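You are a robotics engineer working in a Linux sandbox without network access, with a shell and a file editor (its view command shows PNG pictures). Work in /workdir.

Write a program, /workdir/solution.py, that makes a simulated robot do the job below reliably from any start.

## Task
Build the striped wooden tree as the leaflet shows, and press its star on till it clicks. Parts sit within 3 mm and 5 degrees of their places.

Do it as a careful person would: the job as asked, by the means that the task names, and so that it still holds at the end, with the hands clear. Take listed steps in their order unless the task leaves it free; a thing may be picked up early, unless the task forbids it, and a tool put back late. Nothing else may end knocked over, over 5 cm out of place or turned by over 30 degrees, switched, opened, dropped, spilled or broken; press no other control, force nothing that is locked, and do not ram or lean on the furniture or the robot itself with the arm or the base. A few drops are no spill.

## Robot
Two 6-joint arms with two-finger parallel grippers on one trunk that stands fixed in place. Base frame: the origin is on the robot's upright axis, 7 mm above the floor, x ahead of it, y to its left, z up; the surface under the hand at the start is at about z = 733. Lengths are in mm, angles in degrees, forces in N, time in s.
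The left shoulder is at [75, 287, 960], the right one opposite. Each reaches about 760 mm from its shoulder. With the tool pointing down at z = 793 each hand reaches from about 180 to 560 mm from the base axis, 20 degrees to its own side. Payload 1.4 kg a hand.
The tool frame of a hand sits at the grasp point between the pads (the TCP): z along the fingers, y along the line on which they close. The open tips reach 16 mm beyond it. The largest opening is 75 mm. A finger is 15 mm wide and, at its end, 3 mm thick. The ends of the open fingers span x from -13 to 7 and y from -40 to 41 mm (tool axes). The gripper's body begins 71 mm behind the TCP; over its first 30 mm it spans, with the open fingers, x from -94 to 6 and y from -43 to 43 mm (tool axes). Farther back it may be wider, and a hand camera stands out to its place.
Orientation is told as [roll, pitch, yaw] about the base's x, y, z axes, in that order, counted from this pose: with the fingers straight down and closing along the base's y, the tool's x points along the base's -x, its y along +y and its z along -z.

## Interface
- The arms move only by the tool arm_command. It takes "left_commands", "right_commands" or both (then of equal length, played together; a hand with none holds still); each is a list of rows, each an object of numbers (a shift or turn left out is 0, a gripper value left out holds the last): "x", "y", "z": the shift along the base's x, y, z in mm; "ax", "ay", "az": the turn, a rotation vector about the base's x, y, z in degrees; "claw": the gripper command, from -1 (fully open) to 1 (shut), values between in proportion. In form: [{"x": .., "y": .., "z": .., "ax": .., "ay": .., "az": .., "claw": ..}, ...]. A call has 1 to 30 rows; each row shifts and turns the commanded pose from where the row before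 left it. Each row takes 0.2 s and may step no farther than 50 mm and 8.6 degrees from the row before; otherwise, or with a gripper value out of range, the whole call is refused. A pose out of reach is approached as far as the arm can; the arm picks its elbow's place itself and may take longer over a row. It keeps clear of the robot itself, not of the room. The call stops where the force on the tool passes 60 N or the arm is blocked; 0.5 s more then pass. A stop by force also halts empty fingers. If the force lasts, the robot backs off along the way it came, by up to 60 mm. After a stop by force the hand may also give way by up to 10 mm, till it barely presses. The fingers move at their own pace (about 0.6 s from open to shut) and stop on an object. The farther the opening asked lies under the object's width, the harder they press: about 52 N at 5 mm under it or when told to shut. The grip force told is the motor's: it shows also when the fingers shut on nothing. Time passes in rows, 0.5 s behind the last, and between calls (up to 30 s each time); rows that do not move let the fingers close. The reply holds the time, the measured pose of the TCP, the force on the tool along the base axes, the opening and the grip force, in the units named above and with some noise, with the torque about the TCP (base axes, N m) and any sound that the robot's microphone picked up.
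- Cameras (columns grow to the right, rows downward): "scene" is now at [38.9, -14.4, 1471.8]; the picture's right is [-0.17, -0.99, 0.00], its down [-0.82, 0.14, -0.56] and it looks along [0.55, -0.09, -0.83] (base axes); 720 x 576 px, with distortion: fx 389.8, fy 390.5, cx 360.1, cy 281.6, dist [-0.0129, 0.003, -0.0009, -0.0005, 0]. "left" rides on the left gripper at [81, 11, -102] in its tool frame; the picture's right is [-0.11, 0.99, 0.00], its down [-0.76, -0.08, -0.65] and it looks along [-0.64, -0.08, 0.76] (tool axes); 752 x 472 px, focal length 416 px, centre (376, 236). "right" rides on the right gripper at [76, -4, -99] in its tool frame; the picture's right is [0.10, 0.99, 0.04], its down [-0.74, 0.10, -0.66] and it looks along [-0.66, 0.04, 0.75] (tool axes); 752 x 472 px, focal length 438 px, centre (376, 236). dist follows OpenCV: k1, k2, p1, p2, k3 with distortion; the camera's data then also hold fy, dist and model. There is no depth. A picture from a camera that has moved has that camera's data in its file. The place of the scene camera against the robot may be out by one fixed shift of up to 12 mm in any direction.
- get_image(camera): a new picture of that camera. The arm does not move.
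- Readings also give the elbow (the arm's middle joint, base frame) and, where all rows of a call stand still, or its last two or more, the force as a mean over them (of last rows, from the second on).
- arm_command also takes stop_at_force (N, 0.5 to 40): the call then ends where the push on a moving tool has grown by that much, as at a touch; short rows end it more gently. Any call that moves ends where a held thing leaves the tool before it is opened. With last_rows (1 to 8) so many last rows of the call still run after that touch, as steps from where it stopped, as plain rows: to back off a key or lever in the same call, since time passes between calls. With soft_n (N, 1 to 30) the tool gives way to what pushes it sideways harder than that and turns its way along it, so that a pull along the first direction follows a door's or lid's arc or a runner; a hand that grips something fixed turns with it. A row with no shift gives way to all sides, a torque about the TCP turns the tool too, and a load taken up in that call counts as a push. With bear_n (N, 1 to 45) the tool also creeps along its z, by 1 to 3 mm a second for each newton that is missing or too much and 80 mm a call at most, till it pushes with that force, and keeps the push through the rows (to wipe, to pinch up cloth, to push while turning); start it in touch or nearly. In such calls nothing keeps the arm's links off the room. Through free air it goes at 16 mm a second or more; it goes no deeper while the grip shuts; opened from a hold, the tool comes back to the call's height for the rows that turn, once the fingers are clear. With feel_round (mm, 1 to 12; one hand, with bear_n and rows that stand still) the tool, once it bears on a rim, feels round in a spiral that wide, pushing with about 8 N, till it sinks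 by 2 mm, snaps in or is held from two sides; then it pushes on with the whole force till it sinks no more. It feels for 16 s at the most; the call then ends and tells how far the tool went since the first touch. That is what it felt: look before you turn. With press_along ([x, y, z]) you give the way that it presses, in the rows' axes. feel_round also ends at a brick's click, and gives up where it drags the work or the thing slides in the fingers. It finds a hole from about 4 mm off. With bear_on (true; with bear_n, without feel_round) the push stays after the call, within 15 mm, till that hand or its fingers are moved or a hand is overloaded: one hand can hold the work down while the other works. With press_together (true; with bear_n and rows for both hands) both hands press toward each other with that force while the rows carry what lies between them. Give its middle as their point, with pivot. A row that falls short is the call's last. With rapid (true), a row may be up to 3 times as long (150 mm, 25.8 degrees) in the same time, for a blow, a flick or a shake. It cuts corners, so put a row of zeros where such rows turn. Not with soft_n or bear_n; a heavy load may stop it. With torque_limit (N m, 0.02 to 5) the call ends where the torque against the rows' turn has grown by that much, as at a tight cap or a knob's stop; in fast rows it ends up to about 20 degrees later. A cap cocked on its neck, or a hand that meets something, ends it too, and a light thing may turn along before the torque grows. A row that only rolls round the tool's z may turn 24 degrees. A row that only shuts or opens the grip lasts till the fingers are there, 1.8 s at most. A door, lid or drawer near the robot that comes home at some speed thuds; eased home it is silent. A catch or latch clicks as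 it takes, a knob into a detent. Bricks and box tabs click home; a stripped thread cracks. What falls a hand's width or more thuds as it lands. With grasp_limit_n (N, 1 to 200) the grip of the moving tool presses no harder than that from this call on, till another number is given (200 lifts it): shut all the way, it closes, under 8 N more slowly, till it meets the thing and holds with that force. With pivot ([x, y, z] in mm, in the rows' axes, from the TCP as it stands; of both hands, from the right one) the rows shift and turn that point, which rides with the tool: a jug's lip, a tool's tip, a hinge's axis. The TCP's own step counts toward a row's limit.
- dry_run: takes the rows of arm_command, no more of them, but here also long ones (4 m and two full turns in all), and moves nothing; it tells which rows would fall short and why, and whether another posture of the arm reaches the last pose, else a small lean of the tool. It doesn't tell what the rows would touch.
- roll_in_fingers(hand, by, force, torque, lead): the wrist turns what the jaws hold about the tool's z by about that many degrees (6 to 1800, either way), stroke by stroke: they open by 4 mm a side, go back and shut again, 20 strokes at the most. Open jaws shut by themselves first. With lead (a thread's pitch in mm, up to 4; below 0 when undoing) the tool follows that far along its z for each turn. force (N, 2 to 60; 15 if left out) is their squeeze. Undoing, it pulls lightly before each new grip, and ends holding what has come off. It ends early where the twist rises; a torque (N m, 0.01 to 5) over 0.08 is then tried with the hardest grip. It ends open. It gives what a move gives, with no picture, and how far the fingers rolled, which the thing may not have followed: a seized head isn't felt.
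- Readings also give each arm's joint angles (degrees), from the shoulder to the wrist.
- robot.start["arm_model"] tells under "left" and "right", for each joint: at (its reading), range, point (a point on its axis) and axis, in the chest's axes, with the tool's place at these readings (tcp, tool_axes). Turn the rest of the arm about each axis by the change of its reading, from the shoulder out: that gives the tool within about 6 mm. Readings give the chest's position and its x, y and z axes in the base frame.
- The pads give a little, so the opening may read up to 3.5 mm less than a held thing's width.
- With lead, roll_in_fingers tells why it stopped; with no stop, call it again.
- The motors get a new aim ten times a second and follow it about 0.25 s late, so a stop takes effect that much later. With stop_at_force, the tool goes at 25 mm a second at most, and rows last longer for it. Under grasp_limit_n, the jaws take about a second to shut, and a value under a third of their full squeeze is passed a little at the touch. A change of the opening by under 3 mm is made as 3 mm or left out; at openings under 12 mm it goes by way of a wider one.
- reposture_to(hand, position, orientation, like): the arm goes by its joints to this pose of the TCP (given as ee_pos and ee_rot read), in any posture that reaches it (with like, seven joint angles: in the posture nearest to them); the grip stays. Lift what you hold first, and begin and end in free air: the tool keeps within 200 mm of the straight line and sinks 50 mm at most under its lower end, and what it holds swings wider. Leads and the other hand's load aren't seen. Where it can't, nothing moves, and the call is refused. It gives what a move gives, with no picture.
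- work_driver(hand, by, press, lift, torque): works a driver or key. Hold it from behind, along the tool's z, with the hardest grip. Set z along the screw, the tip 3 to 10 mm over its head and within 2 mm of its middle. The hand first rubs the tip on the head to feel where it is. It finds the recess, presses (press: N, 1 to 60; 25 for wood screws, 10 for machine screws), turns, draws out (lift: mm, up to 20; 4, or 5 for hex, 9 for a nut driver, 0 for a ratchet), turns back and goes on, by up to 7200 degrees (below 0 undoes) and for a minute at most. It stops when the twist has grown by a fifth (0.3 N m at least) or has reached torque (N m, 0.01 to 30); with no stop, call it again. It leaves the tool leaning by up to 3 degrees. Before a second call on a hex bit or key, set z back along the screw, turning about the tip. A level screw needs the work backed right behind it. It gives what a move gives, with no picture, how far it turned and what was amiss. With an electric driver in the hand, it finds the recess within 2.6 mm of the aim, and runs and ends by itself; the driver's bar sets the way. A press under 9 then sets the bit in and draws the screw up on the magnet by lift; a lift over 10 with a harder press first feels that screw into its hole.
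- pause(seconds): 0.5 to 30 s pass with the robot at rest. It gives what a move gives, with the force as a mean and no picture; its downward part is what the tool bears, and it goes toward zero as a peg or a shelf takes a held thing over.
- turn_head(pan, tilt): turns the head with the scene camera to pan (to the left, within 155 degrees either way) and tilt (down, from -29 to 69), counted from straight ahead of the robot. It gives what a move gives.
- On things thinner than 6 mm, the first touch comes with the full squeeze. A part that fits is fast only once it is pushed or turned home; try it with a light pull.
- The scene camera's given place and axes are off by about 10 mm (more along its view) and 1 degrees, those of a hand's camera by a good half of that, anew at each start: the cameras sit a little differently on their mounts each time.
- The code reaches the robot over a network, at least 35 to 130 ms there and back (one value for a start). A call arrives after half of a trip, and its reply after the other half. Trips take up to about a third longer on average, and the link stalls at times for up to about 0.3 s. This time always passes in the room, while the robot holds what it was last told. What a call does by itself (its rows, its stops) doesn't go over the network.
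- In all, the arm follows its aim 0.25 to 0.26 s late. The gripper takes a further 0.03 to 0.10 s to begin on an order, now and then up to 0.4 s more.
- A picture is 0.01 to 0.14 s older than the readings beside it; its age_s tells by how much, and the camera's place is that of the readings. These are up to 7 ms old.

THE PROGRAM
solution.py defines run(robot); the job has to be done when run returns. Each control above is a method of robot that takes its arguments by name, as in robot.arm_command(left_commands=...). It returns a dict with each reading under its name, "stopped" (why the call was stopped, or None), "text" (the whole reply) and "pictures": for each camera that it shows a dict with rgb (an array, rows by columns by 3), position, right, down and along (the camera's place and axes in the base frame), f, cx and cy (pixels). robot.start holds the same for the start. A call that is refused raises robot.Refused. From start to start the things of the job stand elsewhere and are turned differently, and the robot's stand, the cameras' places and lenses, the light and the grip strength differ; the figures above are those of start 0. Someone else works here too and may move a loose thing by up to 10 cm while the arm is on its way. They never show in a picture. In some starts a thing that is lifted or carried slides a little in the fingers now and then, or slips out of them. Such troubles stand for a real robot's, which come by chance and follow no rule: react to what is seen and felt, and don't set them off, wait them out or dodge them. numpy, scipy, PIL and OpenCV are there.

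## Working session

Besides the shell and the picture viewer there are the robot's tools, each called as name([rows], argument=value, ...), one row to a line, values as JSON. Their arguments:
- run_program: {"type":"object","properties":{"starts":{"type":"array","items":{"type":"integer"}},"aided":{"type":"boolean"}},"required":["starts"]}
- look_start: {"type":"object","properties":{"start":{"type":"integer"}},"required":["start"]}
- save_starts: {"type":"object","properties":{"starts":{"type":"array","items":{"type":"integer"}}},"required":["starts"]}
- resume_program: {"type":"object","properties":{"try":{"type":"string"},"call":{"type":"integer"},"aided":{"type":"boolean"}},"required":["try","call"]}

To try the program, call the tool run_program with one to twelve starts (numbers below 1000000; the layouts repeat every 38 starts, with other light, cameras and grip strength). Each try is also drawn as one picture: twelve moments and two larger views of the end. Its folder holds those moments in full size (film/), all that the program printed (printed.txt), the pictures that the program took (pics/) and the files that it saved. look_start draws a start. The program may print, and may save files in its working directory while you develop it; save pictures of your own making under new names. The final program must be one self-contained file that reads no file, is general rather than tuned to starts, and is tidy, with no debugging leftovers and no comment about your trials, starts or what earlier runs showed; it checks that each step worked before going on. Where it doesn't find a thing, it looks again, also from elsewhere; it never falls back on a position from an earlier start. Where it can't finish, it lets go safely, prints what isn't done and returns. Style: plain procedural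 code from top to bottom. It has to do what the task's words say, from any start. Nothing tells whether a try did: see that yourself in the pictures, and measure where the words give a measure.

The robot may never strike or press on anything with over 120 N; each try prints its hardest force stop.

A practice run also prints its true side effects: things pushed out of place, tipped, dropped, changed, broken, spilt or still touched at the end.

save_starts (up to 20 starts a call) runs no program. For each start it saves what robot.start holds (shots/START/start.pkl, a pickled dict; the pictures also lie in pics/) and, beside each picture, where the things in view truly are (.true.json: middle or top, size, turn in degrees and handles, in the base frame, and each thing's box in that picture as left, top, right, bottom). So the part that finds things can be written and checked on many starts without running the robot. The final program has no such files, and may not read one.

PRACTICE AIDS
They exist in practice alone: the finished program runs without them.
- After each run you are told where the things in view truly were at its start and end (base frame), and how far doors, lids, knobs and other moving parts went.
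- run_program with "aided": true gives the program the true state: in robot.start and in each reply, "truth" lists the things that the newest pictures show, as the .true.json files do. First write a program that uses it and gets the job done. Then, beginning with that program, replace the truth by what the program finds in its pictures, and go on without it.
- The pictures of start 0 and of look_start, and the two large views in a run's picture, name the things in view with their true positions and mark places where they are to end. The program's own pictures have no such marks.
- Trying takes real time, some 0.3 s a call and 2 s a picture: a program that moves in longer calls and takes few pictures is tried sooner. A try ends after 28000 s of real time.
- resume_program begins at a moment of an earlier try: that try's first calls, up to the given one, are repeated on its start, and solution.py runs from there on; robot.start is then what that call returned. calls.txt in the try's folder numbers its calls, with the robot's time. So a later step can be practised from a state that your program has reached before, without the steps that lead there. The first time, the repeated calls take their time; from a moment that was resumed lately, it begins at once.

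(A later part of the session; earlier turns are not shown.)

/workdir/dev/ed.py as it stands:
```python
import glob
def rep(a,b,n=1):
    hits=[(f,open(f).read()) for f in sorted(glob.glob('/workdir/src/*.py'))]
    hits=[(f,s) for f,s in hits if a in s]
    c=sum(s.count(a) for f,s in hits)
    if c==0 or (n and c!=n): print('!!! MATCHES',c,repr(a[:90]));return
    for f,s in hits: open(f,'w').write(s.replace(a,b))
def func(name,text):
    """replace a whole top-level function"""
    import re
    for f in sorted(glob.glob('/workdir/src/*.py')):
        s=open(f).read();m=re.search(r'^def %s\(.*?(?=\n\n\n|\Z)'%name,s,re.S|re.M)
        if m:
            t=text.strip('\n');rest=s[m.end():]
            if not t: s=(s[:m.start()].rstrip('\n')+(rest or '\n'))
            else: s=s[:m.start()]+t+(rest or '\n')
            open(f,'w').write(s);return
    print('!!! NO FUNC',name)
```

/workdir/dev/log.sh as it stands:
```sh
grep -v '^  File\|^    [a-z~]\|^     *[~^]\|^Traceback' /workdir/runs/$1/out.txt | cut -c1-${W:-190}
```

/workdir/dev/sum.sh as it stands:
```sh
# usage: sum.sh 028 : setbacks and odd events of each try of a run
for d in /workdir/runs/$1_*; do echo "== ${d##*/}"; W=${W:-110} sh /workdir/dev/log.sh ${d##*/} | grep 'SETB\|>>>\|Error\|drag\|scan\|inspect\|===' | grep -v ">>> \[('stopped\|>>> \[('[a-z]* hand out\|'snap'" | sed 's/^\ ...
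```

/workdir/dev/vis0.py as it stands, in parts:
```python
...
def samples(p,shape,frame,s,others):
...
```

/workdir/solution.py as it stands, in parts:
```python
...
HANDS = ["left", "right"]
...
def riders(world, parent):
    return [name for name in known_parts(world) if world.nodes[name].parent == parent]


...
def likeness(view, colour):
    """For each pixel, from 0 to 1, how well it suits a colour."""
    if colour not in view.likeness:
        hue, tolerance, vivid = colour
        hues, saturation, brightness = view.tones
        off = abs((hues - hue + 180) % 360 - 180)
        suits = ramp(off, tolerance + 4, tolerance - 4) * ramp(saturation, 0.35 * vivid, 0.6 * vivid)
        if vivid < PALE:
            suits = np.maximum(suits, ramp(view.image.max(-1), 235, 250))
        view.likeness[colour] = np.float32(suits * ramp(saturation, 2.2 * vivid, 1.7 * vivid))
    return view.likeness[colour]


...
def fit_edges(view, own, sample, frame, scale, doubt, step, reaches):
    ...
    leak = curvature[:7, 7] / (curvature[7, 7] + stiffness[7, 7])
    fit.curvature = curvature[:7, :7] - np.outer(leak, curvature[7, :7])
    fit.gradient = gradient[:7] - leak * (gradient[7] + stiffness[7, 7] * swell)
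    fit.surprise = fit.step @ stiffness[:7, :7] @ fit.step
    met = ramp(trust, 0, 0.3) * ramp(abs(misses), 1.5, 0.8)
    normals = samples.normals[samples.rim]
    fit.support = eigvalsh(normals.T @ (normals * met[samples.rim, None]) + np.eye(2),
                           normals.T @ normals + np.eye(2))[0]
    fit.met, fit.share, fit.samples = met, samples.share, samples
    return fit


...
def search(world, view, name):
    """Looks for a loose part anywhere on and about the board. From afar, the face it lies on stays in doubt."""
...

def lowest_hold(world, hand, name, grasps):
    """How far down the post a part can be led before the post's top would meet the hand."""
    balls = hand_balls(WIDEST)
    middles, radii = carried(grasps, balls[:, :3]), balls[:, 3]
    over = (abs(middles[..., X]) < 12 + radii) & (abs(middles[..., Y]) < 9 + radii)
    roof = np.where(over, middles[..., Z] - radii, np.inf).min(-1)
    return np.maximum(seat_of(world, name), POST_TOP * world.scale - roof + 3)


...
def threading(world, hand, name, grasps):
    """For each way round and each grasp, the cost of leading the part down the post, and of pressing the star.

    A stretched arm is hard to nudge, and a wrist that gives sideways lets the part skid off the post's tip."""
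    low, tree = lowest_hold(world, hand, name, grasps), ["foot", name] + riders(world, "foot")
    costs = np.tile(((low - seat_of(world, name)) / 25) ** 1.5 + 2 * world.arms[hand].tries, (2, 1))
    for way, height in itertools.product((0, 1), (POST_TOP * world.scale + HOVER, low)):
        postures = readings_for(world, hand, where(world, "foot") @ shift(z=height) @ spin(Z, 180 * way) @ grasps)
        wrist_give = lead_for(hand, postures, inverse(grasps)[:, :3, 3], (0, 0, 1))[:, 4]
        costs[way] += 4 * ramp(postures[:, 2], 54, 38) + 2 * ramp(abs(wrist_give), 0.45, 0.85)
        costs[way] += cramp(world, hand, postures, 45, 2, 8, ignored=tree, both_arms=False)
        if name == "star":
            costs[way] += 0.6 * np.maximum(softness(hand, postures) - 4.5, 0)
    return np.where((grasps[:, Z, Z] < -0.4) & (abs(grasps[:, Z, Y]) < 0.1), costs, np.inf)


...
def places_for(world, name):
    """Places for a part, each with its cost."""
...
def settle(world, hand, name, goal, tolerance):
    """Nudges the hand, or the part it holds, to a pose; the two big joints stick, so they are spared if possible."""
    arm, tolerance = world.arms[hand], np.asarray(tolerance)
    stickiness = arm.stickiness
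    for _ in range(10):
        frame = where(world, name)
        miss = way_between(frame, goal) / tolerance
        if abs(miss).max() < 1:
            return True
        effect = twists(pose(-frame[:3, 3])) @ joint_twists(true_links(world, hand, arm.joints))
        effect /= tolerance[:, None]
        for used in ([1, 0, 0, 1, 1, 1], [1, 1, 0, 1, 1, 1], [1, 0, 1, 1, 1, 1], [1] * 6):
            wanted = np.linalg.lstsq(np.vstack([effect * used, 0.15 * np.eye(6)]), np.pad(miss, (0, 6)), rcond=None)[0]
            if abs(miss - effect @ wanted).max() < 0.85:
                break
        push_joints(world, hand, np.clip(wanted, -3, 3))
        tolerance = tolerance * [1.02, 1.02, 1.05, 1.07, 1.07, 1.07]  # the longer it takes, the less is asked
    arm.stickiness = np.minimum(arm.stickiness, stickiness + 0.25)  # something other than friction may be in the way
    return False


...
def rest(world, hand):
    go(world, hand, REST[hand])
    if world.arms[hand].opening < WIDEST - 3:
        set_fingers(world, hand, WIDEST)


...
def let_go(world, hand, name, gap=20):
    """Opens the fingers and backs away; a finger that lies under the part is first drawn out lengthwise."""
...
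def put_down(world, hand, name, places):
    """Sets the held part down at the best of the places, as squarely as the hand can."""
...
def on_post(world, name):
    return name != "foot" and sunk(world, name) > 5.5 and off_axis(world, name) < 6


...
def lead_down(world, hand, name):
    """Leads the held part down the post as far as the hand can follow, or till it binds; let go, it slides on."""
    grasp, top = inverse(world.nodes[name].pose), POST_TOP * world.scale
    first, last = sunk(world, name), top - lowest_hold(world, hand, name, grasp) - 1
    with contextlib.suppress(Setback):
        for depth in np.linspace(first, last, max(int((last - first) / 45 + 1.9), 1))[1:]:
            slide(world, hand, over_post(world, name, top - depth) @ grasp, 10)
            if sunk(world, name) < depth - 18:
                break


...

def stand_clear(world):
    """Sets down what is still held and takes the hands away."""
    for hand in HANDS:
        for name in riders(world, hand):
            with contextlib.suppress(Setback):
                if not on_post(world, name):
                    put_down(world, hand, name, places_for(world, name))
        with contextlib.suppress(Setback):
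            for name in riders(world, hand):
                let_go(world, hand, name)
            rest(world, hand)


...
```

run_program(starts=[372,373,374,375,376,377,378,379,380,381,382,383])

```text
start 372: the program ran to its end; ended at 880 s after 490 calls; force stops 0; side effects: none; picture: runs/044_start372/film.png
truly, at the start (base frame, mm): tree foot middle [482.0, 155.0, 853.0], turned -163.0 degrees; tree trunk middle [356.0, 49.0, 766.0], turned 139.0 degrees; green tree slat middle [366.0, -246.0, 762.0], turned -173.0 degrees; red tree slat middle [363.0, 361.0, 762.0], turned 53.0 degrees; teal tree slat middle [531.0, -198.0, 762.0], turned -132.0 degrees; orange tree slat middle [206.0, 393.0, 762.0], turned 11.0 degrees; cream tree slat middle [455.0, -1.0, 762.0], turned 60.0 degrees; purple tree slat middle [264.0, 85.0, 762.0], turned -73.0 degrees; blue tree slat middle [475.0, 390.0, 762.0], turned -144.0 degrees; pink tree slat middle [426.0, -89.0, 762.0], turned -93.0 degrees; tree star middle [318.0, 10.0, 786.0], turned -88.0 degrees; tree parts board middle [388.0, 100.0, 755.0], turned -79.0 degrees
truly, at the end (base frame, mm): tree foot middle [435.0, 118.0, 853.0], turned -142.0 degrees; tree trunk middle [435.0, 118.0, 789.0], turned 38.0 degrees; green tree slat middle [435.0, 118.0, 810.0], turned -142.0 degrees; red tree slat middle [435.0, 118.0, 827.0], turned 38.0 degrees; teal tree slat middle [435.0, 118.0, 844.0], turned -142.0 degrees; orange tree slat middle [435.0, 118.0, 862.0], turned -142.0 degrees; cream tree slat middle [435.0, 118.0, 879.0], turned 38.0 degrees; purple tree slat middle [435.0, 118.0, 896.0], turned 38.0 degrees; blue tree slat middle [435.0, 118.0, 913.0], turned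 -142.0 degrees; pink tree slat middle [435.0, 118.0, 931.0], turned -142.0 degrees; tree star middle [435.0, 118.0, 973.0], turned 39.0 degrees; painted t-shirt middle [455.0, 687.0, 780.0], its own corners (two of the hem, then the upper outer ends) [[531.0, 707.0, 749.0], [462.0, 685.0, 749.0], [387.0, 774.0, 749.0], [524.0, 623.0, 749.0]], the middle of its top edge [368.0, 692.0, 753.0], 20% lying open
The tree is built and its star has clicked on.

start 373: the program ran to its end; ended at 935 s after 550 calls; force stops 0; side effects: none; picture: runs/044_start373/film.png
truly, at the start (base frame, mm): tree foot middle [563.0, -49.0, 850.0], turned -164.0 degrees; tree trunk middle [449.0, 94.0, 763.0], turned 87.0 degrees; green tree slat middle [365.0, -307.0, 760.0], turned 67.0 degrees; red tree slat middle [313.0, -32.0, 760.0], turned 89.0 degrees; teal tree slat middle [594.0, -214.0, 760.0], turned 120.0 degrees; orange tree slat middle [452.0, 191.0, 760.0], turned -113.0 degrees; cream tree slat middle [292.0, 284.0, 760.0], turned 87.0 degrees; purple tree slat middle [333.0, -173.0, 760.0], turned 85.0 degrees; blue tree slat middle [367.0, 255.0, 760.0], turned -168.0 degrees; pink tree slat middle [497.0, -196.0, 760.0], turned -36.0 degrees; tree star middle [373.0, -121.0, 783.0], turned 87.0 degrees; tree parts board middle [446.0, 5.0, 753.0], turned -86.0 degrees
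truly, at the end (base frame, mm): tree foot middle [398.0, -4.0, 850.0], turned -178.0 degrees; tree trunk middle [397.0, -3.0, 786.0], turned -180.0 degrees; green tree slat middle [397.0, -4.0, 807.0], turned 0.0 degrees; red tree slat middle [398.0, -4.0, 824.0], turned 0.0 degrees; teal tree slat middle [397.0, -4.0, 841.0], turned 180.0 degrees; orange tree slat middle [397.0, -3.0, 858.0], turned 1.0 degrees; cream tree slat middle [397.0, -3.0, 876.0], turned 1.0 degrees; purple tree slat middle [397.0, -3.0, 893.0], turned 2.0 degrees; blue tree slat middle [397.0, -4.0, 910.0], turned -178.0 degrees; pink tree slat middle [397.0, -4.0, 927.0], turned 2.0 degrees; tree star middle [398.0, -4.0, 969.0], turned 2.0 degrees
The tree is built and its star has clicked on.

start 374: the program ran to its end; ended at 900 s after 496 calls; force stops 0; side effects: none; picture: runs/044_start374/film.png
truly, at the start (base frame, mm): tree foot middle [401.0, -35.0, 839.0], turned -41.0 degrees; tree trunk middle [288.0, -66.0, 753.0], turned 83.0 degrees; green tree slat middle [440.0, 199.0, 749.0], turned 84.0 degrees; red tree slat middle [434.0, -356.0, 749.0], turned 26.0 degrees; teal tree slat middle [226.0, -153.0, 749.0], turned 75.0 degrees; orange tree slat middle [276.0, 144.0, 749.0], turned 53.0 degrees; cream tree slat middle [554.0, 98.0, 743.0], turned 80.0 degrees; purple tree slat middle [403.0, -227.0, 749.0], turned 131.0 degrees; blue tree slat middle [365.0, 146.0, 749.0], turned -24.0 degrees; pink tree slat middle [190.0, -237.0, 749.0], turned -178.0 degrees; tree star middle [265.0, -143.0, 773.0], turned 80.0 degrees; tree parts board middle [361.0, -64.0, 742.0], turned -100.0 degrees; tree leaflet middle [676.0, -73.0, 867.0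], turned -102.0 degrees; painted t-shirt middle [641.0, 465.0, 767.0], its own corners (two of the hem, then the upper outer ends) [[720.0, 456.0, 736.0], [647.0, 460.0, 736.0], [610.0, 571.0, 736.0], [681.0, 380.0, 736.0]], the middle of its top edge [563.0, 503.0, 740.0], 20% lying open
truly, at the end (base frame, mm): tree foot middle [400.0, -34.0, 839.0], turned -40.0 degrees; tree trunk middle [400.0, -35.0, 776.0], turned 139.0 degrees; green tree slat middle [400.0, -35.0, 796.0], turned -41.0 degrees; red tree slat middle [400.0, -35.0, 813.0], turned -40.0 degrees; teal tree slat middle [400.0, -35.0, 831.0], turned -40.0 degrees; orange tree slat middle [400.0, -35.0, 848.0], turned 140.0 degrees; cream tree slat middle [400.0, -35.0, 865.0], turned 140.0 degrees; purple tree slat middle [400.0, -35.0, 882.0], turned 140.0 degrees; blue tree slat middle [400.0, -35.0, 899.0], turned -40.0 degrees; pink tree slat middle [399.0, -34.0, 916.0], turned -40.0 degrees; tree star middle [400.0, -34.0, 958.0], turned 141.0 degrees
The tree is built and its star has clicked on.

start 375: the program ran to its end; ended at 943 s after 500 calls; force stops 0; side effects: none; picture: runs/044_start375/film.png
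truly, at the start (base frame, mm): tree foot middle [555.0, -2.0, 855.0], turned -81.0 degrees; tree trunk middle [442.0, 1.0, 766.0], turned 80.0 degrees; green tree slat middle [581.0, 190.0, 762.0], turned 64.0 degrees; red tree slat middle [544.0, -393.0, 762.0], turned -160.0 degrees; teal tree slat middle [440.0, -253.0, 762.0], turned -70.0 degrees; orange tree slat middle [334.0, 70.0, 762.0], turned 65.0 degrees; cream tree slat middle [368.0, 280.0, 762.0], turned 107.0 degrees; purple tree slat middle [358.0, -235.0, 762.0], turned 33.0 degrees; blue tree slat middle [347.0, -75.0, 762.0], turned -107.0 degrees; pink tree slat middle [339.0, -158.0, 762.0], turned -125.0 degrees; tree star middle [391.0, -111.0, 786.0], turned 72.0 degrees; tree parts board middle [475.0, -40.0, 754.0], turned -92.0 degrees
truly, at the end (base frame, mm): tree foot middle [526.0, -64.0, 855.0], turned -16.0 degrees; tree trunk middle [525.0, -64.0, 789.0], turned 164.0 degrees; green tree slat middle [525.0, -64.0, 811.0], turned -16.0 degrees; red tree slat middle [525.0, -64.0, 829.0], turned 164.0 degrees; teal tree slat middle [526.0, -64.0, 847.0], turned -16.0 degrees; orange tree slat middle [526.0, -64.0, 865.0], turned -15.0 degrees; cream tree slat middle [525.0, -64.0, 882.0], turned 165.0 degrees; purple tree slat middle [526.0, -64.0, 900.0], turned -15.0 degrees; blue tree slat middle [526.0, -64.0, 918.0], turned -16.0 degrees; pink tree slat middle [526.0, -64.0, 936.0], turned 165.0 degrees; tree star middle [526.0, -64.0, 980.0], turned -16.0 degrees
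The tree is built and its star has clicked on.

start 376: the program ran to its end; ended at 1003 s after 548 calls; force stops 0; side effects: none; picture: runs/044_start376/film.png
truly, at the start (base frame, mm): tree foot middle [420.0, 121.0, 845.0], turned -102.0 degrees; tree trunk middle [292.0, 81.0, 760.0], turned 175.0 degrees; green tree slat middle [217.0, 16.0, 756.0], turned -95.0 degrees; red tree slat middle [368.0, -262.0, 756.0], turned 60.0 degrees; teal tree slat middle [506.0, -158.0, 751.0], turned -87.0 degrees; orange tree slat middle [213.0, 294.0, 756.0], turned 94.0 degrees; cream tree slat middle [437.0, 377.0, 756.0], turned -85.0 degrees; purple tree slat middle [326.0, -15.0, 756.0], turned 80.0 degrees; blue tree slat middle [281.0, 245.0, 756.0], turned 86.0 degrees; pink tree slat middle [259.0, -244.0, 756.0], turned -40.0 degrees; tree star middle [255.0, -16.0, 779.0], turned 94.0 degrees; tree parts board middle [328.0, 82.0, 749.0], turned -86.0 degrees; tree leaflet middle [641.0, 107.0, 875.0], turned -80.0 degrees
truly, at the end (base frame, mm): tree foot middle [399.0, -106.0, 845.0], turned 143.0 degrees; tree trunk middle [399.0, -106.0, 782.0], turned -37.0 degrees; green tree slat middle [399.0, -106.0, 803.0], turned -37.0 degrees; red tree slat middle [399.0, -106.0, 820.0], turned 143.0 degrees; teal tree slat middle [399.0, -106.0, 836.0], turned 143.0 degrees; orange tree slat middle [399.0, -106.0, 853.0], turned -37.0 degrees; cream tree slat middle [398.0, -106.0, 870.0], turned 143.0 degrees; purple tree slat middle [399.0, -106.0, 887.0], turned 143.0 degrees; blue tree slat middle [399.0, -106.0, 904.0], turned -37.0 degrees; pink tree slat middle [399.0, -106.0, 921.0], turned 143.0 degrees; tree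 star middle [399.0, -106.0, 962.0], turned -37.0 degrees; painted t-shirt middle [470.0, 664.0, 774.0], its own corners (two of the hem, then the upper outer ends) [[549.0, 674.0, 744.0], [477.0, 661.0, 744.0], [414.0, 759.0, 743.0], [530.0, 591.0, 743.0]], the middle of its top edge [385.0, 681.0, 747.0], 20% lying open
The tree is built and its star has clicked on.

start 377: the program ran to its end; ended at 962 s after 545 calls; force stops 0; side effects: none; picture: runs/044_start377/film.png
truly, at the start (base frame, mm): tree foot middle [578.0, -32.0, 843.0], turned -102.0 degrees; tree trunk middle [446.0, -49.0, 755.0], turned -44.0 degrees; green tree slat middle [488.0, -203.0, 751.0], turned 129.0 degrees; red tree slat middle [485.0, 214.0, 751.0], turned 99.0 degrees; teal tree slat middle [621.0, -212.0, 751.0], turned 25.0 degrees; orange tree slat middle [327.0, 140.0, 751.0], turned 106.0 degrees; cream tree slat middle [553.0, 217.0, 751.0], turned -64.0 degrees; purple tree slat middle [402.0, -256.0, 751.0], turned -156.0 degrees; blue tree slat middle [390.0, 135.0, 751.0], turned 119.0 degrees; pink tree slat middle [363.0, -313.0, 751.0], turned 82.0 degrees; tree star middle [394.0, -132.0, 775.0], turned 92.0 degrees; tree parts board middle [486.0, -36.0, 743.0], turned -85.0 degrees; painted t-shirt middle [614.0, 549.0, 768.0], its own corners (two of the hem, then the upper outer ends) [[692.0, 561.0, 738.0], [621.0, 546.0, 737.0], [556.0, 643.0, 737.0], [676.0, 478.0, 737.0]], the middle of its top edge [529.0, 564.0, 741.0], 20% lying open
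truly, at the end (base frame, mm): tree foot middle [450.0, 42.0, 843.0], turned -180.0 degrees; green tree slat middle [450.0, 41.0, 799.0], turned -180.0 degrees; red tree slat middle [450.0, 41.0, 817.0], turned -180.0 degrees; teal tree slat middle [450.0, 41.0, 834.0], turned 0.0 degrees; orange tree slat middle [450.0, 41.0, 852.0], turned -180.0 degrees; cream tree slat middle [450.0, 41.0, 870.0], turned 0.0 degrees; purple tree slat middle [450.0, 41.0, 887.0], turned -180.0 degrees; blue tree slat middle [450.0, 41.0, 905.0], turned -180.0 degrees; pink tree slat middle [450.0, 41.0, 922.0], turned 1.0 degrees; tree star middle [450.0, 42.0, 966.0], turned 0.0 degrees
The tree is built and its star has clicked on.

start 378: the program ran to its end; ended at 885 s after 483 calls; force stops 0; side effects: none; picture: runs/044_start378/film.png
truly, at the start (base frame, mm): tree foot middle [505.0, 52.0, 850.0], turned 66.0 degrees; tree trunk middle [371.0, 65.0, 763.0], turned -121.0 degrees; green tree slat middle [299.0, 252.0, 759.0], turned 95.0 degrees; red tree slat middle [292.0, -189.0, 759.0], turned -92.0 degrees; teal tree slat middle [545.0, -137.0, 759.0], turned -90.0 degrees; orange tree slat middle [254.0, 332.0, 759.0], turned 91.0 degrees; cream tree slat middle [543.0, 301.0, 759.0], turned -72.0 degrees; purple tree slat middle [409.0, -67.0, 759.0], turned -1.0 degrees; blue tree slat middle [361.0, 257.0, 759.0], turned -81.0 degrees; pink tree slat middle [397.0, -113.0, 759.0], turned -35.0 degrees; tree star middle [329.0, -7.0, 783.0], turned 89.0 degrees; tree parts board middle [409.0, 70.0, 752.0], turned -88.0 degrees
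truly, at the end (base frame, mm): tree foot middle [481.0, 63.0, 850.0], turned 2.0 degrees; green tree slat middle [481.0, 63.0, 807.0], turned 2.0 degrees; red tree slat middle [481.0, 63.0, 824.0], turned -179.0 degrees; teal tree slat middle [481.0, 63.0, 842.0], turned -179.0 degrees; orange tree slat middle [481.0, 63.0, 859.0], turned 1.0 degrees; cream tree slat middle [481.0, 63.0, 876.0], turned 2.0 degrees; purple tree slat middle [481.0, 63.0, 894.0], turned 2.0 degrees; blue tree slat middle [481.0, 63.0, 911.0], turned 1.0 degrees; pink tree slat middle [481.0, 63.0, 928.0], turned 1.0 degrees; tree star middle [481.0, 63.0, 971.0], turned -178.0 degrees
The tree is built and its star has clicked on.

start 379: the program ran to its end; ended at 797 s after 453 calls; force stops 0; side effects: none; picture: runs/044_start379/film.png
truly, at the start (base frame, mm): tree foot middle [479.0, -19.0, 841.0], turned -150.0 degrees; tree trunk middle [421.0, -104.0, 755.0], turned 157.0 degrees; green tree slat middle [429.0, 175.0, 751.0], turned -56.0 degrees; red tree slat middle [543.0, -269.0, 751.0], turned 51.0 degrees; teal tree slat middle [451.0, -381.0, 751.0], turned 142.0 degrees; orange tree slat middle [330.0, 213.0, 751.0], turned 94.0 degrees; cream tree slat middle [276.0, 217.0, 751.0], turned 72.0 degrees; purple tree slat middle [327.0, -266.0, 751.0], turned -35.0 degrees; blue tree slat middle [289.0, -1.0, 751.0], turned 147.0 degrees; pink tree slat middle [362.0, -329.0, 751.0], turned -175.0 degrees; tree star middle [352.0, -123.0, 775.0], turned 92.0 degrees; tree parts board middle [430.0, -25.0, 744.0], turned -88.0 degrees
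truly, at the end (base frame, mm): tree foot middle [426.0, -2.0, 841.0], turned -180.0 degrees; tree trunk middle [426.0, -2.0, 778.0], turned -180.0 degrees; green tree slat middle [425.0, -3.0, 799.0], turned 0.0 degrees; red tree slat middle [425.0, -3.0, 816.0], turned 0.0 degrees; teal tree slat middle [425.0, -3.0, 833.0], turned -180.0 degrees; orange tree slat middle [425.0, -3.0, 850.0], turned 0.0 degrees; cream tree slat middle [425.0, -3.0, 867.0], turned 0.0 degrees; purple tree slat middle [425.0, -3.0, 884.0], turned 1.0 degrees; blue tree slat middle [425.0, -3.0, 902.0], turned 0.0 degrees; pink tree slat middle [426.0, -3.0, 919.0], turned 180.0 degrees; tree star middle [426.0, -2.0, 961.0], turned 0.0 degrees
The tree is built and its star has clicked on.

start 380: the program ran to its end; ended at 809 s after 447 calls; force stops 0; side effects: none; picture: runs/044_start380/film.png
truly, at the start (base frame, mm): tree foot middle [561.0, -71.0, 840.0], turned -173.0 degrees; tree trunk middle [406.0, -123.0, 752.0], turned 164.0 degrees; green tree slat middle [632.0, 88.0, 748.0], turned -5.0 degrees; red tree slat middle [500.0, -454.0, 748.0], turned 68.0 degrees; teal tree slat middle [578.0, -206.0, 748.0], turned 175.0 degrees; orange tree slat middle [463.0, 109.0, 748.0], turned 49.0 degrees; cream tree slat middle [372.0, 221.0, 748.0], turned -84.0 degrees; purple tree slat middle [315.0, -337.0, 748.0], turned 131.0 degrees; blue tree slat middle [357.0, 31.0, 748.0], turned -105.0 degrees; pink tree slat middle [313.0, -158.0, 748.0], turned -125.0 degrees; tree star middle [345.0, -209.0, 772.0], turned 78.0 degrees; tree parts board middle [446.0, -131.0, 740.0], turned -102.0 degrees
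truly, at the end (base frame, mm): tree foot middle [464.0, -23.0, 840.0], turned 180.0 degrees; green tree slat middle [464.0, -24.0, 796.0], turned -1.0 degrees; red tree slat middle [464.0, -23.0, 814.0], turned 179.0 degrees; teal tree slat middle [463.0, -23.0, 831.0], turned -179.0 degrees; orange tree slat middle [463.0, -23.0, 849.0], turned 0.0 degrees; cream tree slat middle [464.0, -23.0, 866.0], turned 0.0 degrees; purple tree slat middle [464.0, -23.0, 884.0], turned -180.0 degrees; blue tree slat middle [464.0, -23.0, 901.0], turned 0.0 degrees; pink tree slat middle [464.0, -23.0, 919.0], turned 180.0 degrees; tree star middle [464.0, -23.0, 962.0], turned -1.0 degrees
The tree is built and its star has clicked on.

start 381: the program ran to its end; ended at 856 s after 477 calls; force stops 0; side effects: none; picture: runs/044_start381/film.png
truly, at the start (base frame, mm): tree foot middle [393.0, -89.0, 838.0], turned 158.0 degrees; tree trunk middle [248.0, -69.0, 753.0], turned 133.0 degrees; green tree slat middle [329.0, 116.0, 749.0], turned -90.0 degrees; red tree slat middle [261.0, -318.0, 749.0], turned 1.0 degrees; teal tree slat middle [456.0, -386.0, 749.0], turned -71.0 degrees; orange tree slat middle [207.0, 100.0, 749.0], turned -84.0 degrees; cream tree slat middle [478.0, 183.0, 747.0], turned -82.0 degrees; purple tree slat middle [227.0, -426.0, 749.0], turned 152.0 degrees; blue tree slat middle [278.0, 162.0, 749.0], turned 117.0 degrees; pink tree slat middle [311.0, -208.0, 749.0], turned 45.0 degrees; tree star middle [252.0, -167.0, 772.0], turned 91.0 degrees; tree parts board middle [323.0, -89.0, 742.0], turned -89.0 degrees; tree leaflet middle [632.0, -56.0, 867.0], turned -94.0 degrees
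truly, at the end (base frame, mm): tree foot middle [392.0, -90.0, 838.0], turned 158.0 degrees; tree trunk middle [392.0, -90.0, 775.0], turned -22.0 degrees; green tree slat middle [392.0, -90.0, 796.0], turned -22.0 degrees; red tree slat middle [392.0, -90.0, 813.0], turned -22.0 degrees; teal tree slat middle [392.0, -90.0, 830.0], turned -22.0 degrees; orange tree slat middle [392.0, -90.0, 847.0], turned 158.0 degrees; cream tree slat middle [392.0, -90.0, 864.0], turned 158.0 degrees; purple tree slat middle [392.0, -90.0, 881.0], turned -22.0 degrees; blue tree slat middle [392.0, -90.0, 898.0], turned -22.0 degrees; pink tree slat middle [392.0, -90.0, 915.0], turned -22.0 degrees; tree star middle [392.0, -90.0, 958.0], turned -23.0 degrees; painted t-shirt middle [496.0, 480.0, 766.0], its own corners (two of the hem, then the upper outer ends) [[575.0, 484.0, 736.0], [503.0, 476.0, 736.0], [447.0, 578.0, 736.0], [551.0, 403.0, 736.0]], the middle of its top edge [413.0, 502.0, 740.0], 20% lying open
The tree is built and its star has clicked on.

start 382: the program ran to its end; ended at 893 s after 506 calls; force stops 0; side effects: none; picture: runs/044_start382/film.png
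truly, at the start (base frame, mm): tree foot middle [582.0, -70.0, 836.0], turned 172.0 degrees; tree trunk middle [404.0, -91.0, 751.0], turned -107.0 degrees; green tree slat middle [444.0, 98.0, 748.0], turned 92.0 degrees; red tree slat middle [630.0, -275.0, 748.0], turned 106.0 degrees; teal tree slat middle [519.0, -233.0, 748.0], turned -14.0 degrees; orange tree slat middle [384.0, 27.0, 748.0], turned 88.0 degrees; cream tree slat middle [611.0, 138.0, 748.0], turned 116.0 degrees; purple tree slat middle [425.0, -343.0, 748.0], turned -109.0 degrees; blue tree slat middle [361.0, 181.0, 748.0], turned -47.0 degrees; pink tree slat middle [549.0, -426.0, 748.0], turned -41.0 degrees; tree star middle [421.0, -191.0, 771.0], turned 103.0 degrees; tree parts board middle [500.0, -119.0, 740.0], turned -90.0 degrees
truly, at the end (base frame, mm): tree foot middle [534.0, 8.0, 836.0], turned 177.0 degrees; green tree slat middle [534.0, 8.0, 794.0], turned 177.0 degrees; red tree slat middle [533.0, 8.0, 811.0], turned 177.0 degrees; teal tree slat middle [533.0, 8.0, 828.0], turned -3.0 degrees; orange tree slat middle [533.0, 8.0, 844.0], turned -3.0 degrees; cream tree slat middle [533.0, 8.0, 861.0], turned 177.0 degrees; purple tree slat middle [533.0, 8.0, 878.0], turned 177.0 degrees; blue tree slat middle [533.0, 8.0, 895.0], turned -3.0 degrees; pink tree slat middle [533.0, 8.0, 912.0], turned -3.0 degrees; tree star middle [534.0, 8.0, 953.0], turned 177.0 degrees
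The tree is built and its star has clicked on.

start 383: the program ran to its end; ended at 775 s after 437 calls; force stops 0; side effects: none; picture: runs/044_start383/film.png
truly, at the start (base frame, mm): tree foot middle [491.0, 148.0, 840.0], turned 54.0 degrees; tree trunk middle [359.0, 128.0, 756.0], turned 68.0 degrees; green tree slat middle [393.0, 311.0, 752.0], turned -78.0 degrees; red tree slat middle [441.0, -226.0, 752.0], turned 12.0 degrees; teal tree slat middle [397.0, -51.0, 752.0], turned -77.0 degrees; orange tree slat middle [230.0, 136.0, 750.0], turned 99.0 degrees; cream tree slat middle [504.0, 293.0, 752.0], turned 4.0 degrees; purple tree slat middle [244.0, -135.0, 751.0], turned 106.0 degrees; blue tree slat middle [330.0, 266.0, 752.0], turned -66.0 degrees; pink tree slat middle [308.0, -232.0, 752.0], turned 79.0 degrees; tree star middle [317.0, 25.0, 775.0], turned 102.0 degrees; tree parts board middle [387.0, 95.0, 745.0], turned -88.0 degrees
truly, at the end (base frame, mm): tree foot middle [437.0, 86.0, 840.0], turned 36.0 degrees; tree trunk middle [437.0, 86.0, 778.0], turned -144.0 degrees; green tree slat middle [437.0, 86.0, 799.0], turned -144.0 degrees; red tree slat middle [437.0, 86.0, 815.0], turned 36.0 degrees; teal tree slat middle [437.0, 86.0, 832.0], turned -144.0 degrees; orange tree slat middle [437.0, 86.0, 849.0], turned 36.0 degrees; cream tree slat middle [437.0, 86.0, 866.0], turned 36.0 degrees; purple tree slat middle [437.0, 86.0, 883.0], turned 36.0 degrees; blue tree slat middle [437.0, 86.0, 899.0], turned 36.0 degrees; pink tree slat middle [437.0, 86.0, 916.0], turned -143.0 degrees; tree star middle [437.0, 86.0, 958.0], turned -144.0 degrees
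The tree is built and its star has clicked on.
```

```bash
cd /workdir && N=10 W=100 sh dev/sum.sh 044; python dev/t47.py '044*' | tail -7; python dev/t48.py '044*' | tail -4 | cut -c1-100
```

```text
== 044_start372
 182 ! the teal part is not at the fingers
== 044_start373
 109 ! the green part is not at the fingers
== 044_start374
  30 scan pink
 300 ! the left arm can't reach that far
== 044_start375
 207 ! the teal part is not where it was
== 044_start376
 240 ! stopped in row 5 (left hand): the held thing left the tool
 264 ! stopped in row 14 (left hand): the held thing left the tool
== 044_start377
  41 ! stopped in row 8 (left hand): the held thing left the tool
 456 ! stopped in row 9 (right hand): the held thing left the tool
== 044_start378
 139 ! the green part does not show in its place
 144 inspect_tree green
 381 ! the pink part lies elsewhere than was thought
== 044_start379
== 044_start380
 124 ! the green part does not show in its place
 129 inspect_tree green
== 044_start381
== 044_start382
 190 ! the red part lies elsewhere than was thought
== 044_start383
  60.0..65.0 n7 calls13 wig0.43 fail0.00 noline0.00
  65.0..70.0 n12 calls11 wig0.08 fail0.00 noline0.00
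off
  0.0..0.4 n16 calls13 wig0.12 fail0.00 noline0.00
  0.4..0.8 n52 calls14 wig0.21 fail0.00 noline0.00
  0.8..1.2 n43 calls14 wig0.14 fail0.00 noline0.00
  1.2..1.6 n9 calls16 wig0.11 fail0.00 noline0.00
ok 100 d1 [  0.21   0.12 -11.34] [0.52 0.6  2.79] dJ [ 0.    1.55  0.03 -0.17 -0.    0.  ] [0.08 0.4
caught 20 d1 [ 0.11 -0.1  -9.59] [0.43 0.71 2.52] dJ [ 0.01  1.25 -0.   -0.09  0.01  0.01] [0.1  0.3
fail 0 d1 [nan nan nan] [nan nan nan] dJ [nan nan nan nan nan nan] [nan nan nan nan nan nan]
after ok dips: rad,tan [-0.2   0.19] [0.51 0.71]
/workdir/dev/t48.py:34: RuntimeWarning: Mean of empty slice.
  for nm,m in (('ok',R[:,5]==0),('caught',(R[:,5]==1)&(R[:,6]==0)),('fail',R[:,6]==1)): print(nm,m.sum(),'d1',R[m,7:10].mean(0),R[m,7:10].std(0),'dJ',R[m,10:16].mean(0),R[m,10:16].std(0))
numpy/_core/_methods.py:136: RuntimeWarning: invalid value encountered in divide
  ret = um.true_divide(
numpy/_core/_methods.py:222: RuntimeWarning: Degrees of freedom <= 0 for slice
  ret = _var(a, axis=axis, dtype=dtype, out=out, ddof=ddof,
numpy/_core/_methods.py:180: RuntimeWarning: invalid value encountered in divide
  arrmean = um.true_divide(arrmean, div, out=arrmean,
numpy/_core/_methods.py:211: RuntimeWarning: invalid value encountered in divide
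  ret = um.true_divide(
```

View /workdir/runs/044_start376/film.png

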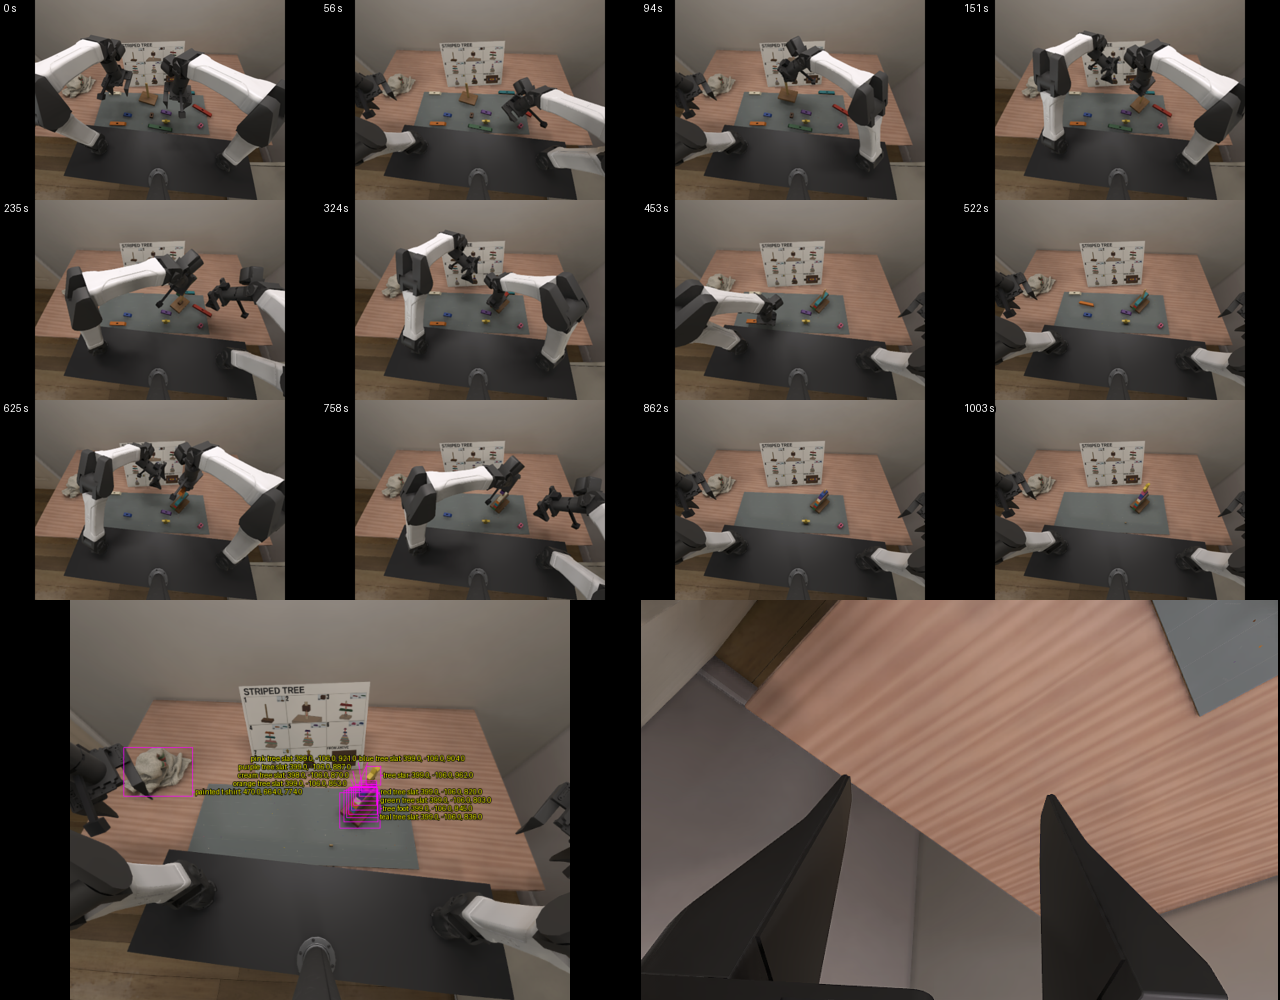

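```bash
cd /workdir && cat src/*.py > solution.py && python - <<'EOF'
import ast,re,collections
src=open('/workdir/solution.py').read(); t=ast.parse(src)
loads=collections.Counter(n.id for n in ast.walk(t) if isinstance(n,ast.Name) and isinstance(n.ctx,ast.Load))
top=[]
for n in t.body:
    if isinstance(n,(ast.FunctionDef,ast.ClassDef)): top.append(n.name)
    elif isinstance(n,ast.Assign): top+=[x.id for tg in n.targets for x in ast.walk(tg) if isinstance(x,ast.Name)]
    elif isinstance(n,(ast.Import,ast.ImportFrom)): top+=[(a.asname or a.name).split('.')[0] for a in n.names]
print('unused top:',[x for x in top if not loads[x]]); print('dups:',[k for k,v in collections.Counter(top).items() if v>1])
for f in [n for n in ast.walk(t) if isinstance(n,ast.FunctionDef)]:
    l={n.id for n in ast.walk(f) if isinstance(n,ast.Name) and isinstance(n.ctx,ast.Load)}
    s={n.id for n in ast.walk(f) if isinstance(n,ast.Name) and isinstance(n.ctx,ast.Store)}|{a.arg for a in f.args.args}
    if s-l-{'_'}: print(f.name,'unused',s-l-{'_'})
attrs=collections.Counter(n.attr for n in ast.walk(t) if isinstance(n,ast.Attribute) and isinstance(n.ctx,ast.Load))
kw={k.arg for n in ast.walk(t) if isinstance(n,ast.Call) and getattr(n.func,'id','')=='SimpleNamespace' for k in n.keywords}|{n.attr for n in ast.walk(t) if isinstance(n,ast.Attribute) and isinstance(n.ctx,ast.Store)}
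print('unused attrs',[k for k in kw if not attrs[k]])
print([l for l in src.splitlines() if re.search(r'open\(|pickle|truth|print\(|imwrite|import ',l)]); print(len(src.splitlines()))
EOF
sed -n 1,22p solution.py; grep -n "#" solution.py | grep -v -- "-----" | sed 's/.*#/#/' | cut -c1-120; grep -n "settle(" solution.py | cut -c1-110
```

```text
unused top: []
dups: []
likeness unused {'brightness'}
lowest_hold unused {'hand'}
unused attrs ['samples']
['import contextlib', 'import copy', 'import itertools', 'from types import SimpleNamespace', 'import cv2', 'import numpy as np', 'from scipy.linalg import eigvalsh', 'from scipy.sparse.csgraph import dijkstra', 'from scipy.spatial import ConvexHull', 'from scipy.spatial.transform import Rotation', '            print(f"Trying again: {setback}")', '        print("The tree is built and its star has clicked on.")', '        print("Not done; not on the tree:", ", ".join(ORDER[ORDER.index(next_part(world)):]))']
2112
"""Builds the striped wooden tree: trunk, eight slats from the longest up, then the star.

Lengths are in mm, angles in degrees. A pose is a 4 x 4 matrix in the base frame.
A part's own frame has x along its length, z along its hole, and its origin under the hole.
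One Kalman filter holds the poses of all parts and the errors of the arms and cameras;
every picture corrects it through the parts' edges.
"""
import contextlib
import copy
import itertools
from types import SimpleNamespace

import cv2
import numpy as np
from scipy.linalg import eigvalsh
from scipy.sparse.csgraph import dijkstra
from scipy.spatial import ConvexHull
from scipy.spatial.transform import Rotation


# ---------------------------------------------------------------- poses

# N for each cubic mm
# Hue, how far it may differ from kit to kit, and saturation, all against the board's grey.
# For each joint: its place on the link before, its axis, its sense and its reading when unturned.
# N m for each radian
# Sections of a finger, from its root to its tip: z, least x, greatest x and thickness, in tool axes.
# Balls (x, y, z, radius) that cover the arm, each set with the number of the frame that carries it.
# each tool lies within some millimetres of its reading
# Outlines of a finger (two ends, the way outward, the number of samples), y counted from its pad.
# The last unknown is the swelling of the outline by blur; it is left free.
# from close by, the outline changes much with the place
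# where a part lies, the leaflet doesn't stand
# The robot keeps clear of itself by its readings, and with a margin.
# carry low and over the board
# after a setback, try it another way
# Turns and leans by which the hand may meet a part askew, the mildest first.
# Turns about the pads and lifts by which the hand may be eased where it can't set a part down squarely.
# lying flat, it is taken in the notches under its arms
# it may also be laid flat, with its top toward the robot
# How far each joint trails its command while it slides, and how far a short push must lead to move it at all:
# the first row for falling angles, the second for rising ones. Both are learnt further on the way.
# the longer it takes, the less is asked
# something other than friction may be in the way
# the tree's place may be to blame
1537:def settle(world, hand, name, goal, tolerance):
1739:    settle(world, hand, hand, where(world, name) @ grasp, [1.5, 1.5, 2, 2, 2, 2])
1810:    settle(world, hand, name, goal, [8, 8, 2, 3, 3, 5])
1933:        settle(world, hand, name, goal, [0.6, 0.6, 3.5, 1.2, 1.2, 1.2])
1964:        settle(world, hand, name, over_post(world, name, height), [2, 2, 3, 2.5, 2.5, 3])
```

```bash
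cd /workdir && cat > /tmp/e.py <<'EOF'
exec(open('/workdir/dev/ed.py').read())
rep("hues, saturation, brightness = view.tones","hues, saturation, _ = view.tones")
rep("def lowest_hold(world, hand, name, grasps)","def lowest_hold(world, name, grasps)")
rep("lowest_hold(world, hand, name, grasps), [","lowest_hold(world, name, grasps), [")
rep("lowest_hold(world, hand, name, grasp) - 1","lowest_hold(world, name, grasp) - 1")
rep("fit.met, fit.share, fit.samples = met, samples.share, samples","fit.met, fit.share = met, samples.share")
rep('''        if abs(miss).max() < 1:
            return True
''','''        if abs(miss).max() < 1:
            return
''')
rep('''# something other than friction may be in the way
    return False
''','''# something other than friction may be in the way
''')
func('stand_clear','''def stand_clear(world):
    """Sets down what is still held and takes the hands away."""
    for hand in HANDS:
        for name in riders(world, hand):
            with contextlib.suppress(Setback, world.robot.Refused):
                if not on_post(world, name):
                    put_down(world, hand, name, places_for(world, name))
        with contextlib.suppress(Setback, world.robot.Refused):
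            for name in riders(world, hand):
                let_go(world, hand, name)
            rest(world, hand)
''')
EOF
python /tmp/e.py; cat src/*.py > solution.py; python -c "import solution"; grep -n "lowest_hold" solution.py; diff <(cat /tmp/src_044/*.py) solution.py | grep -c '^>' ; cp solution.py /tmp/final_045.py; tail -28 solution.py
```

```text
1215:def lowest_hold(world, name, grasps):
1234:    low, tree = lowest_hold(world, name, grasps), ["foot", name] + riders(world, "foot")
1969:    first, last = sunk(world, name), top - lowest_hold(world, name, grasp) - 1
8
            world.setbacks += 1
        if next_part(world) != name:
            return True
    return False


def stand_clear(world):
    """Sets down what is still held and takes the hands away."""
    for hand in HANDS:
        for name in riders(world, hand):
            with contextlib.suppress(Setback, world.robot.Refused):
                if not on_post(world, name):
                    put_down(world, hand, name, places_for(world, name))
        with contextlib.suppress(Setback, world.robot.Refused):
            for name in riders(world, hand):
                let_go(world, hand, name)
            rest(world, hand)


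def run(robot):
    world = new_world(robot)
    finished = all(add_part(world, name) for name in ORDER)
    if world.board is not None:
        stand_clear(world)
    if finished:
        print("The tree is built and its star has clicked on.")
    else:
        print("Not done; not on the tree:", ", ".join(ORDER[ORDER.index(next_part(world)):]))
```

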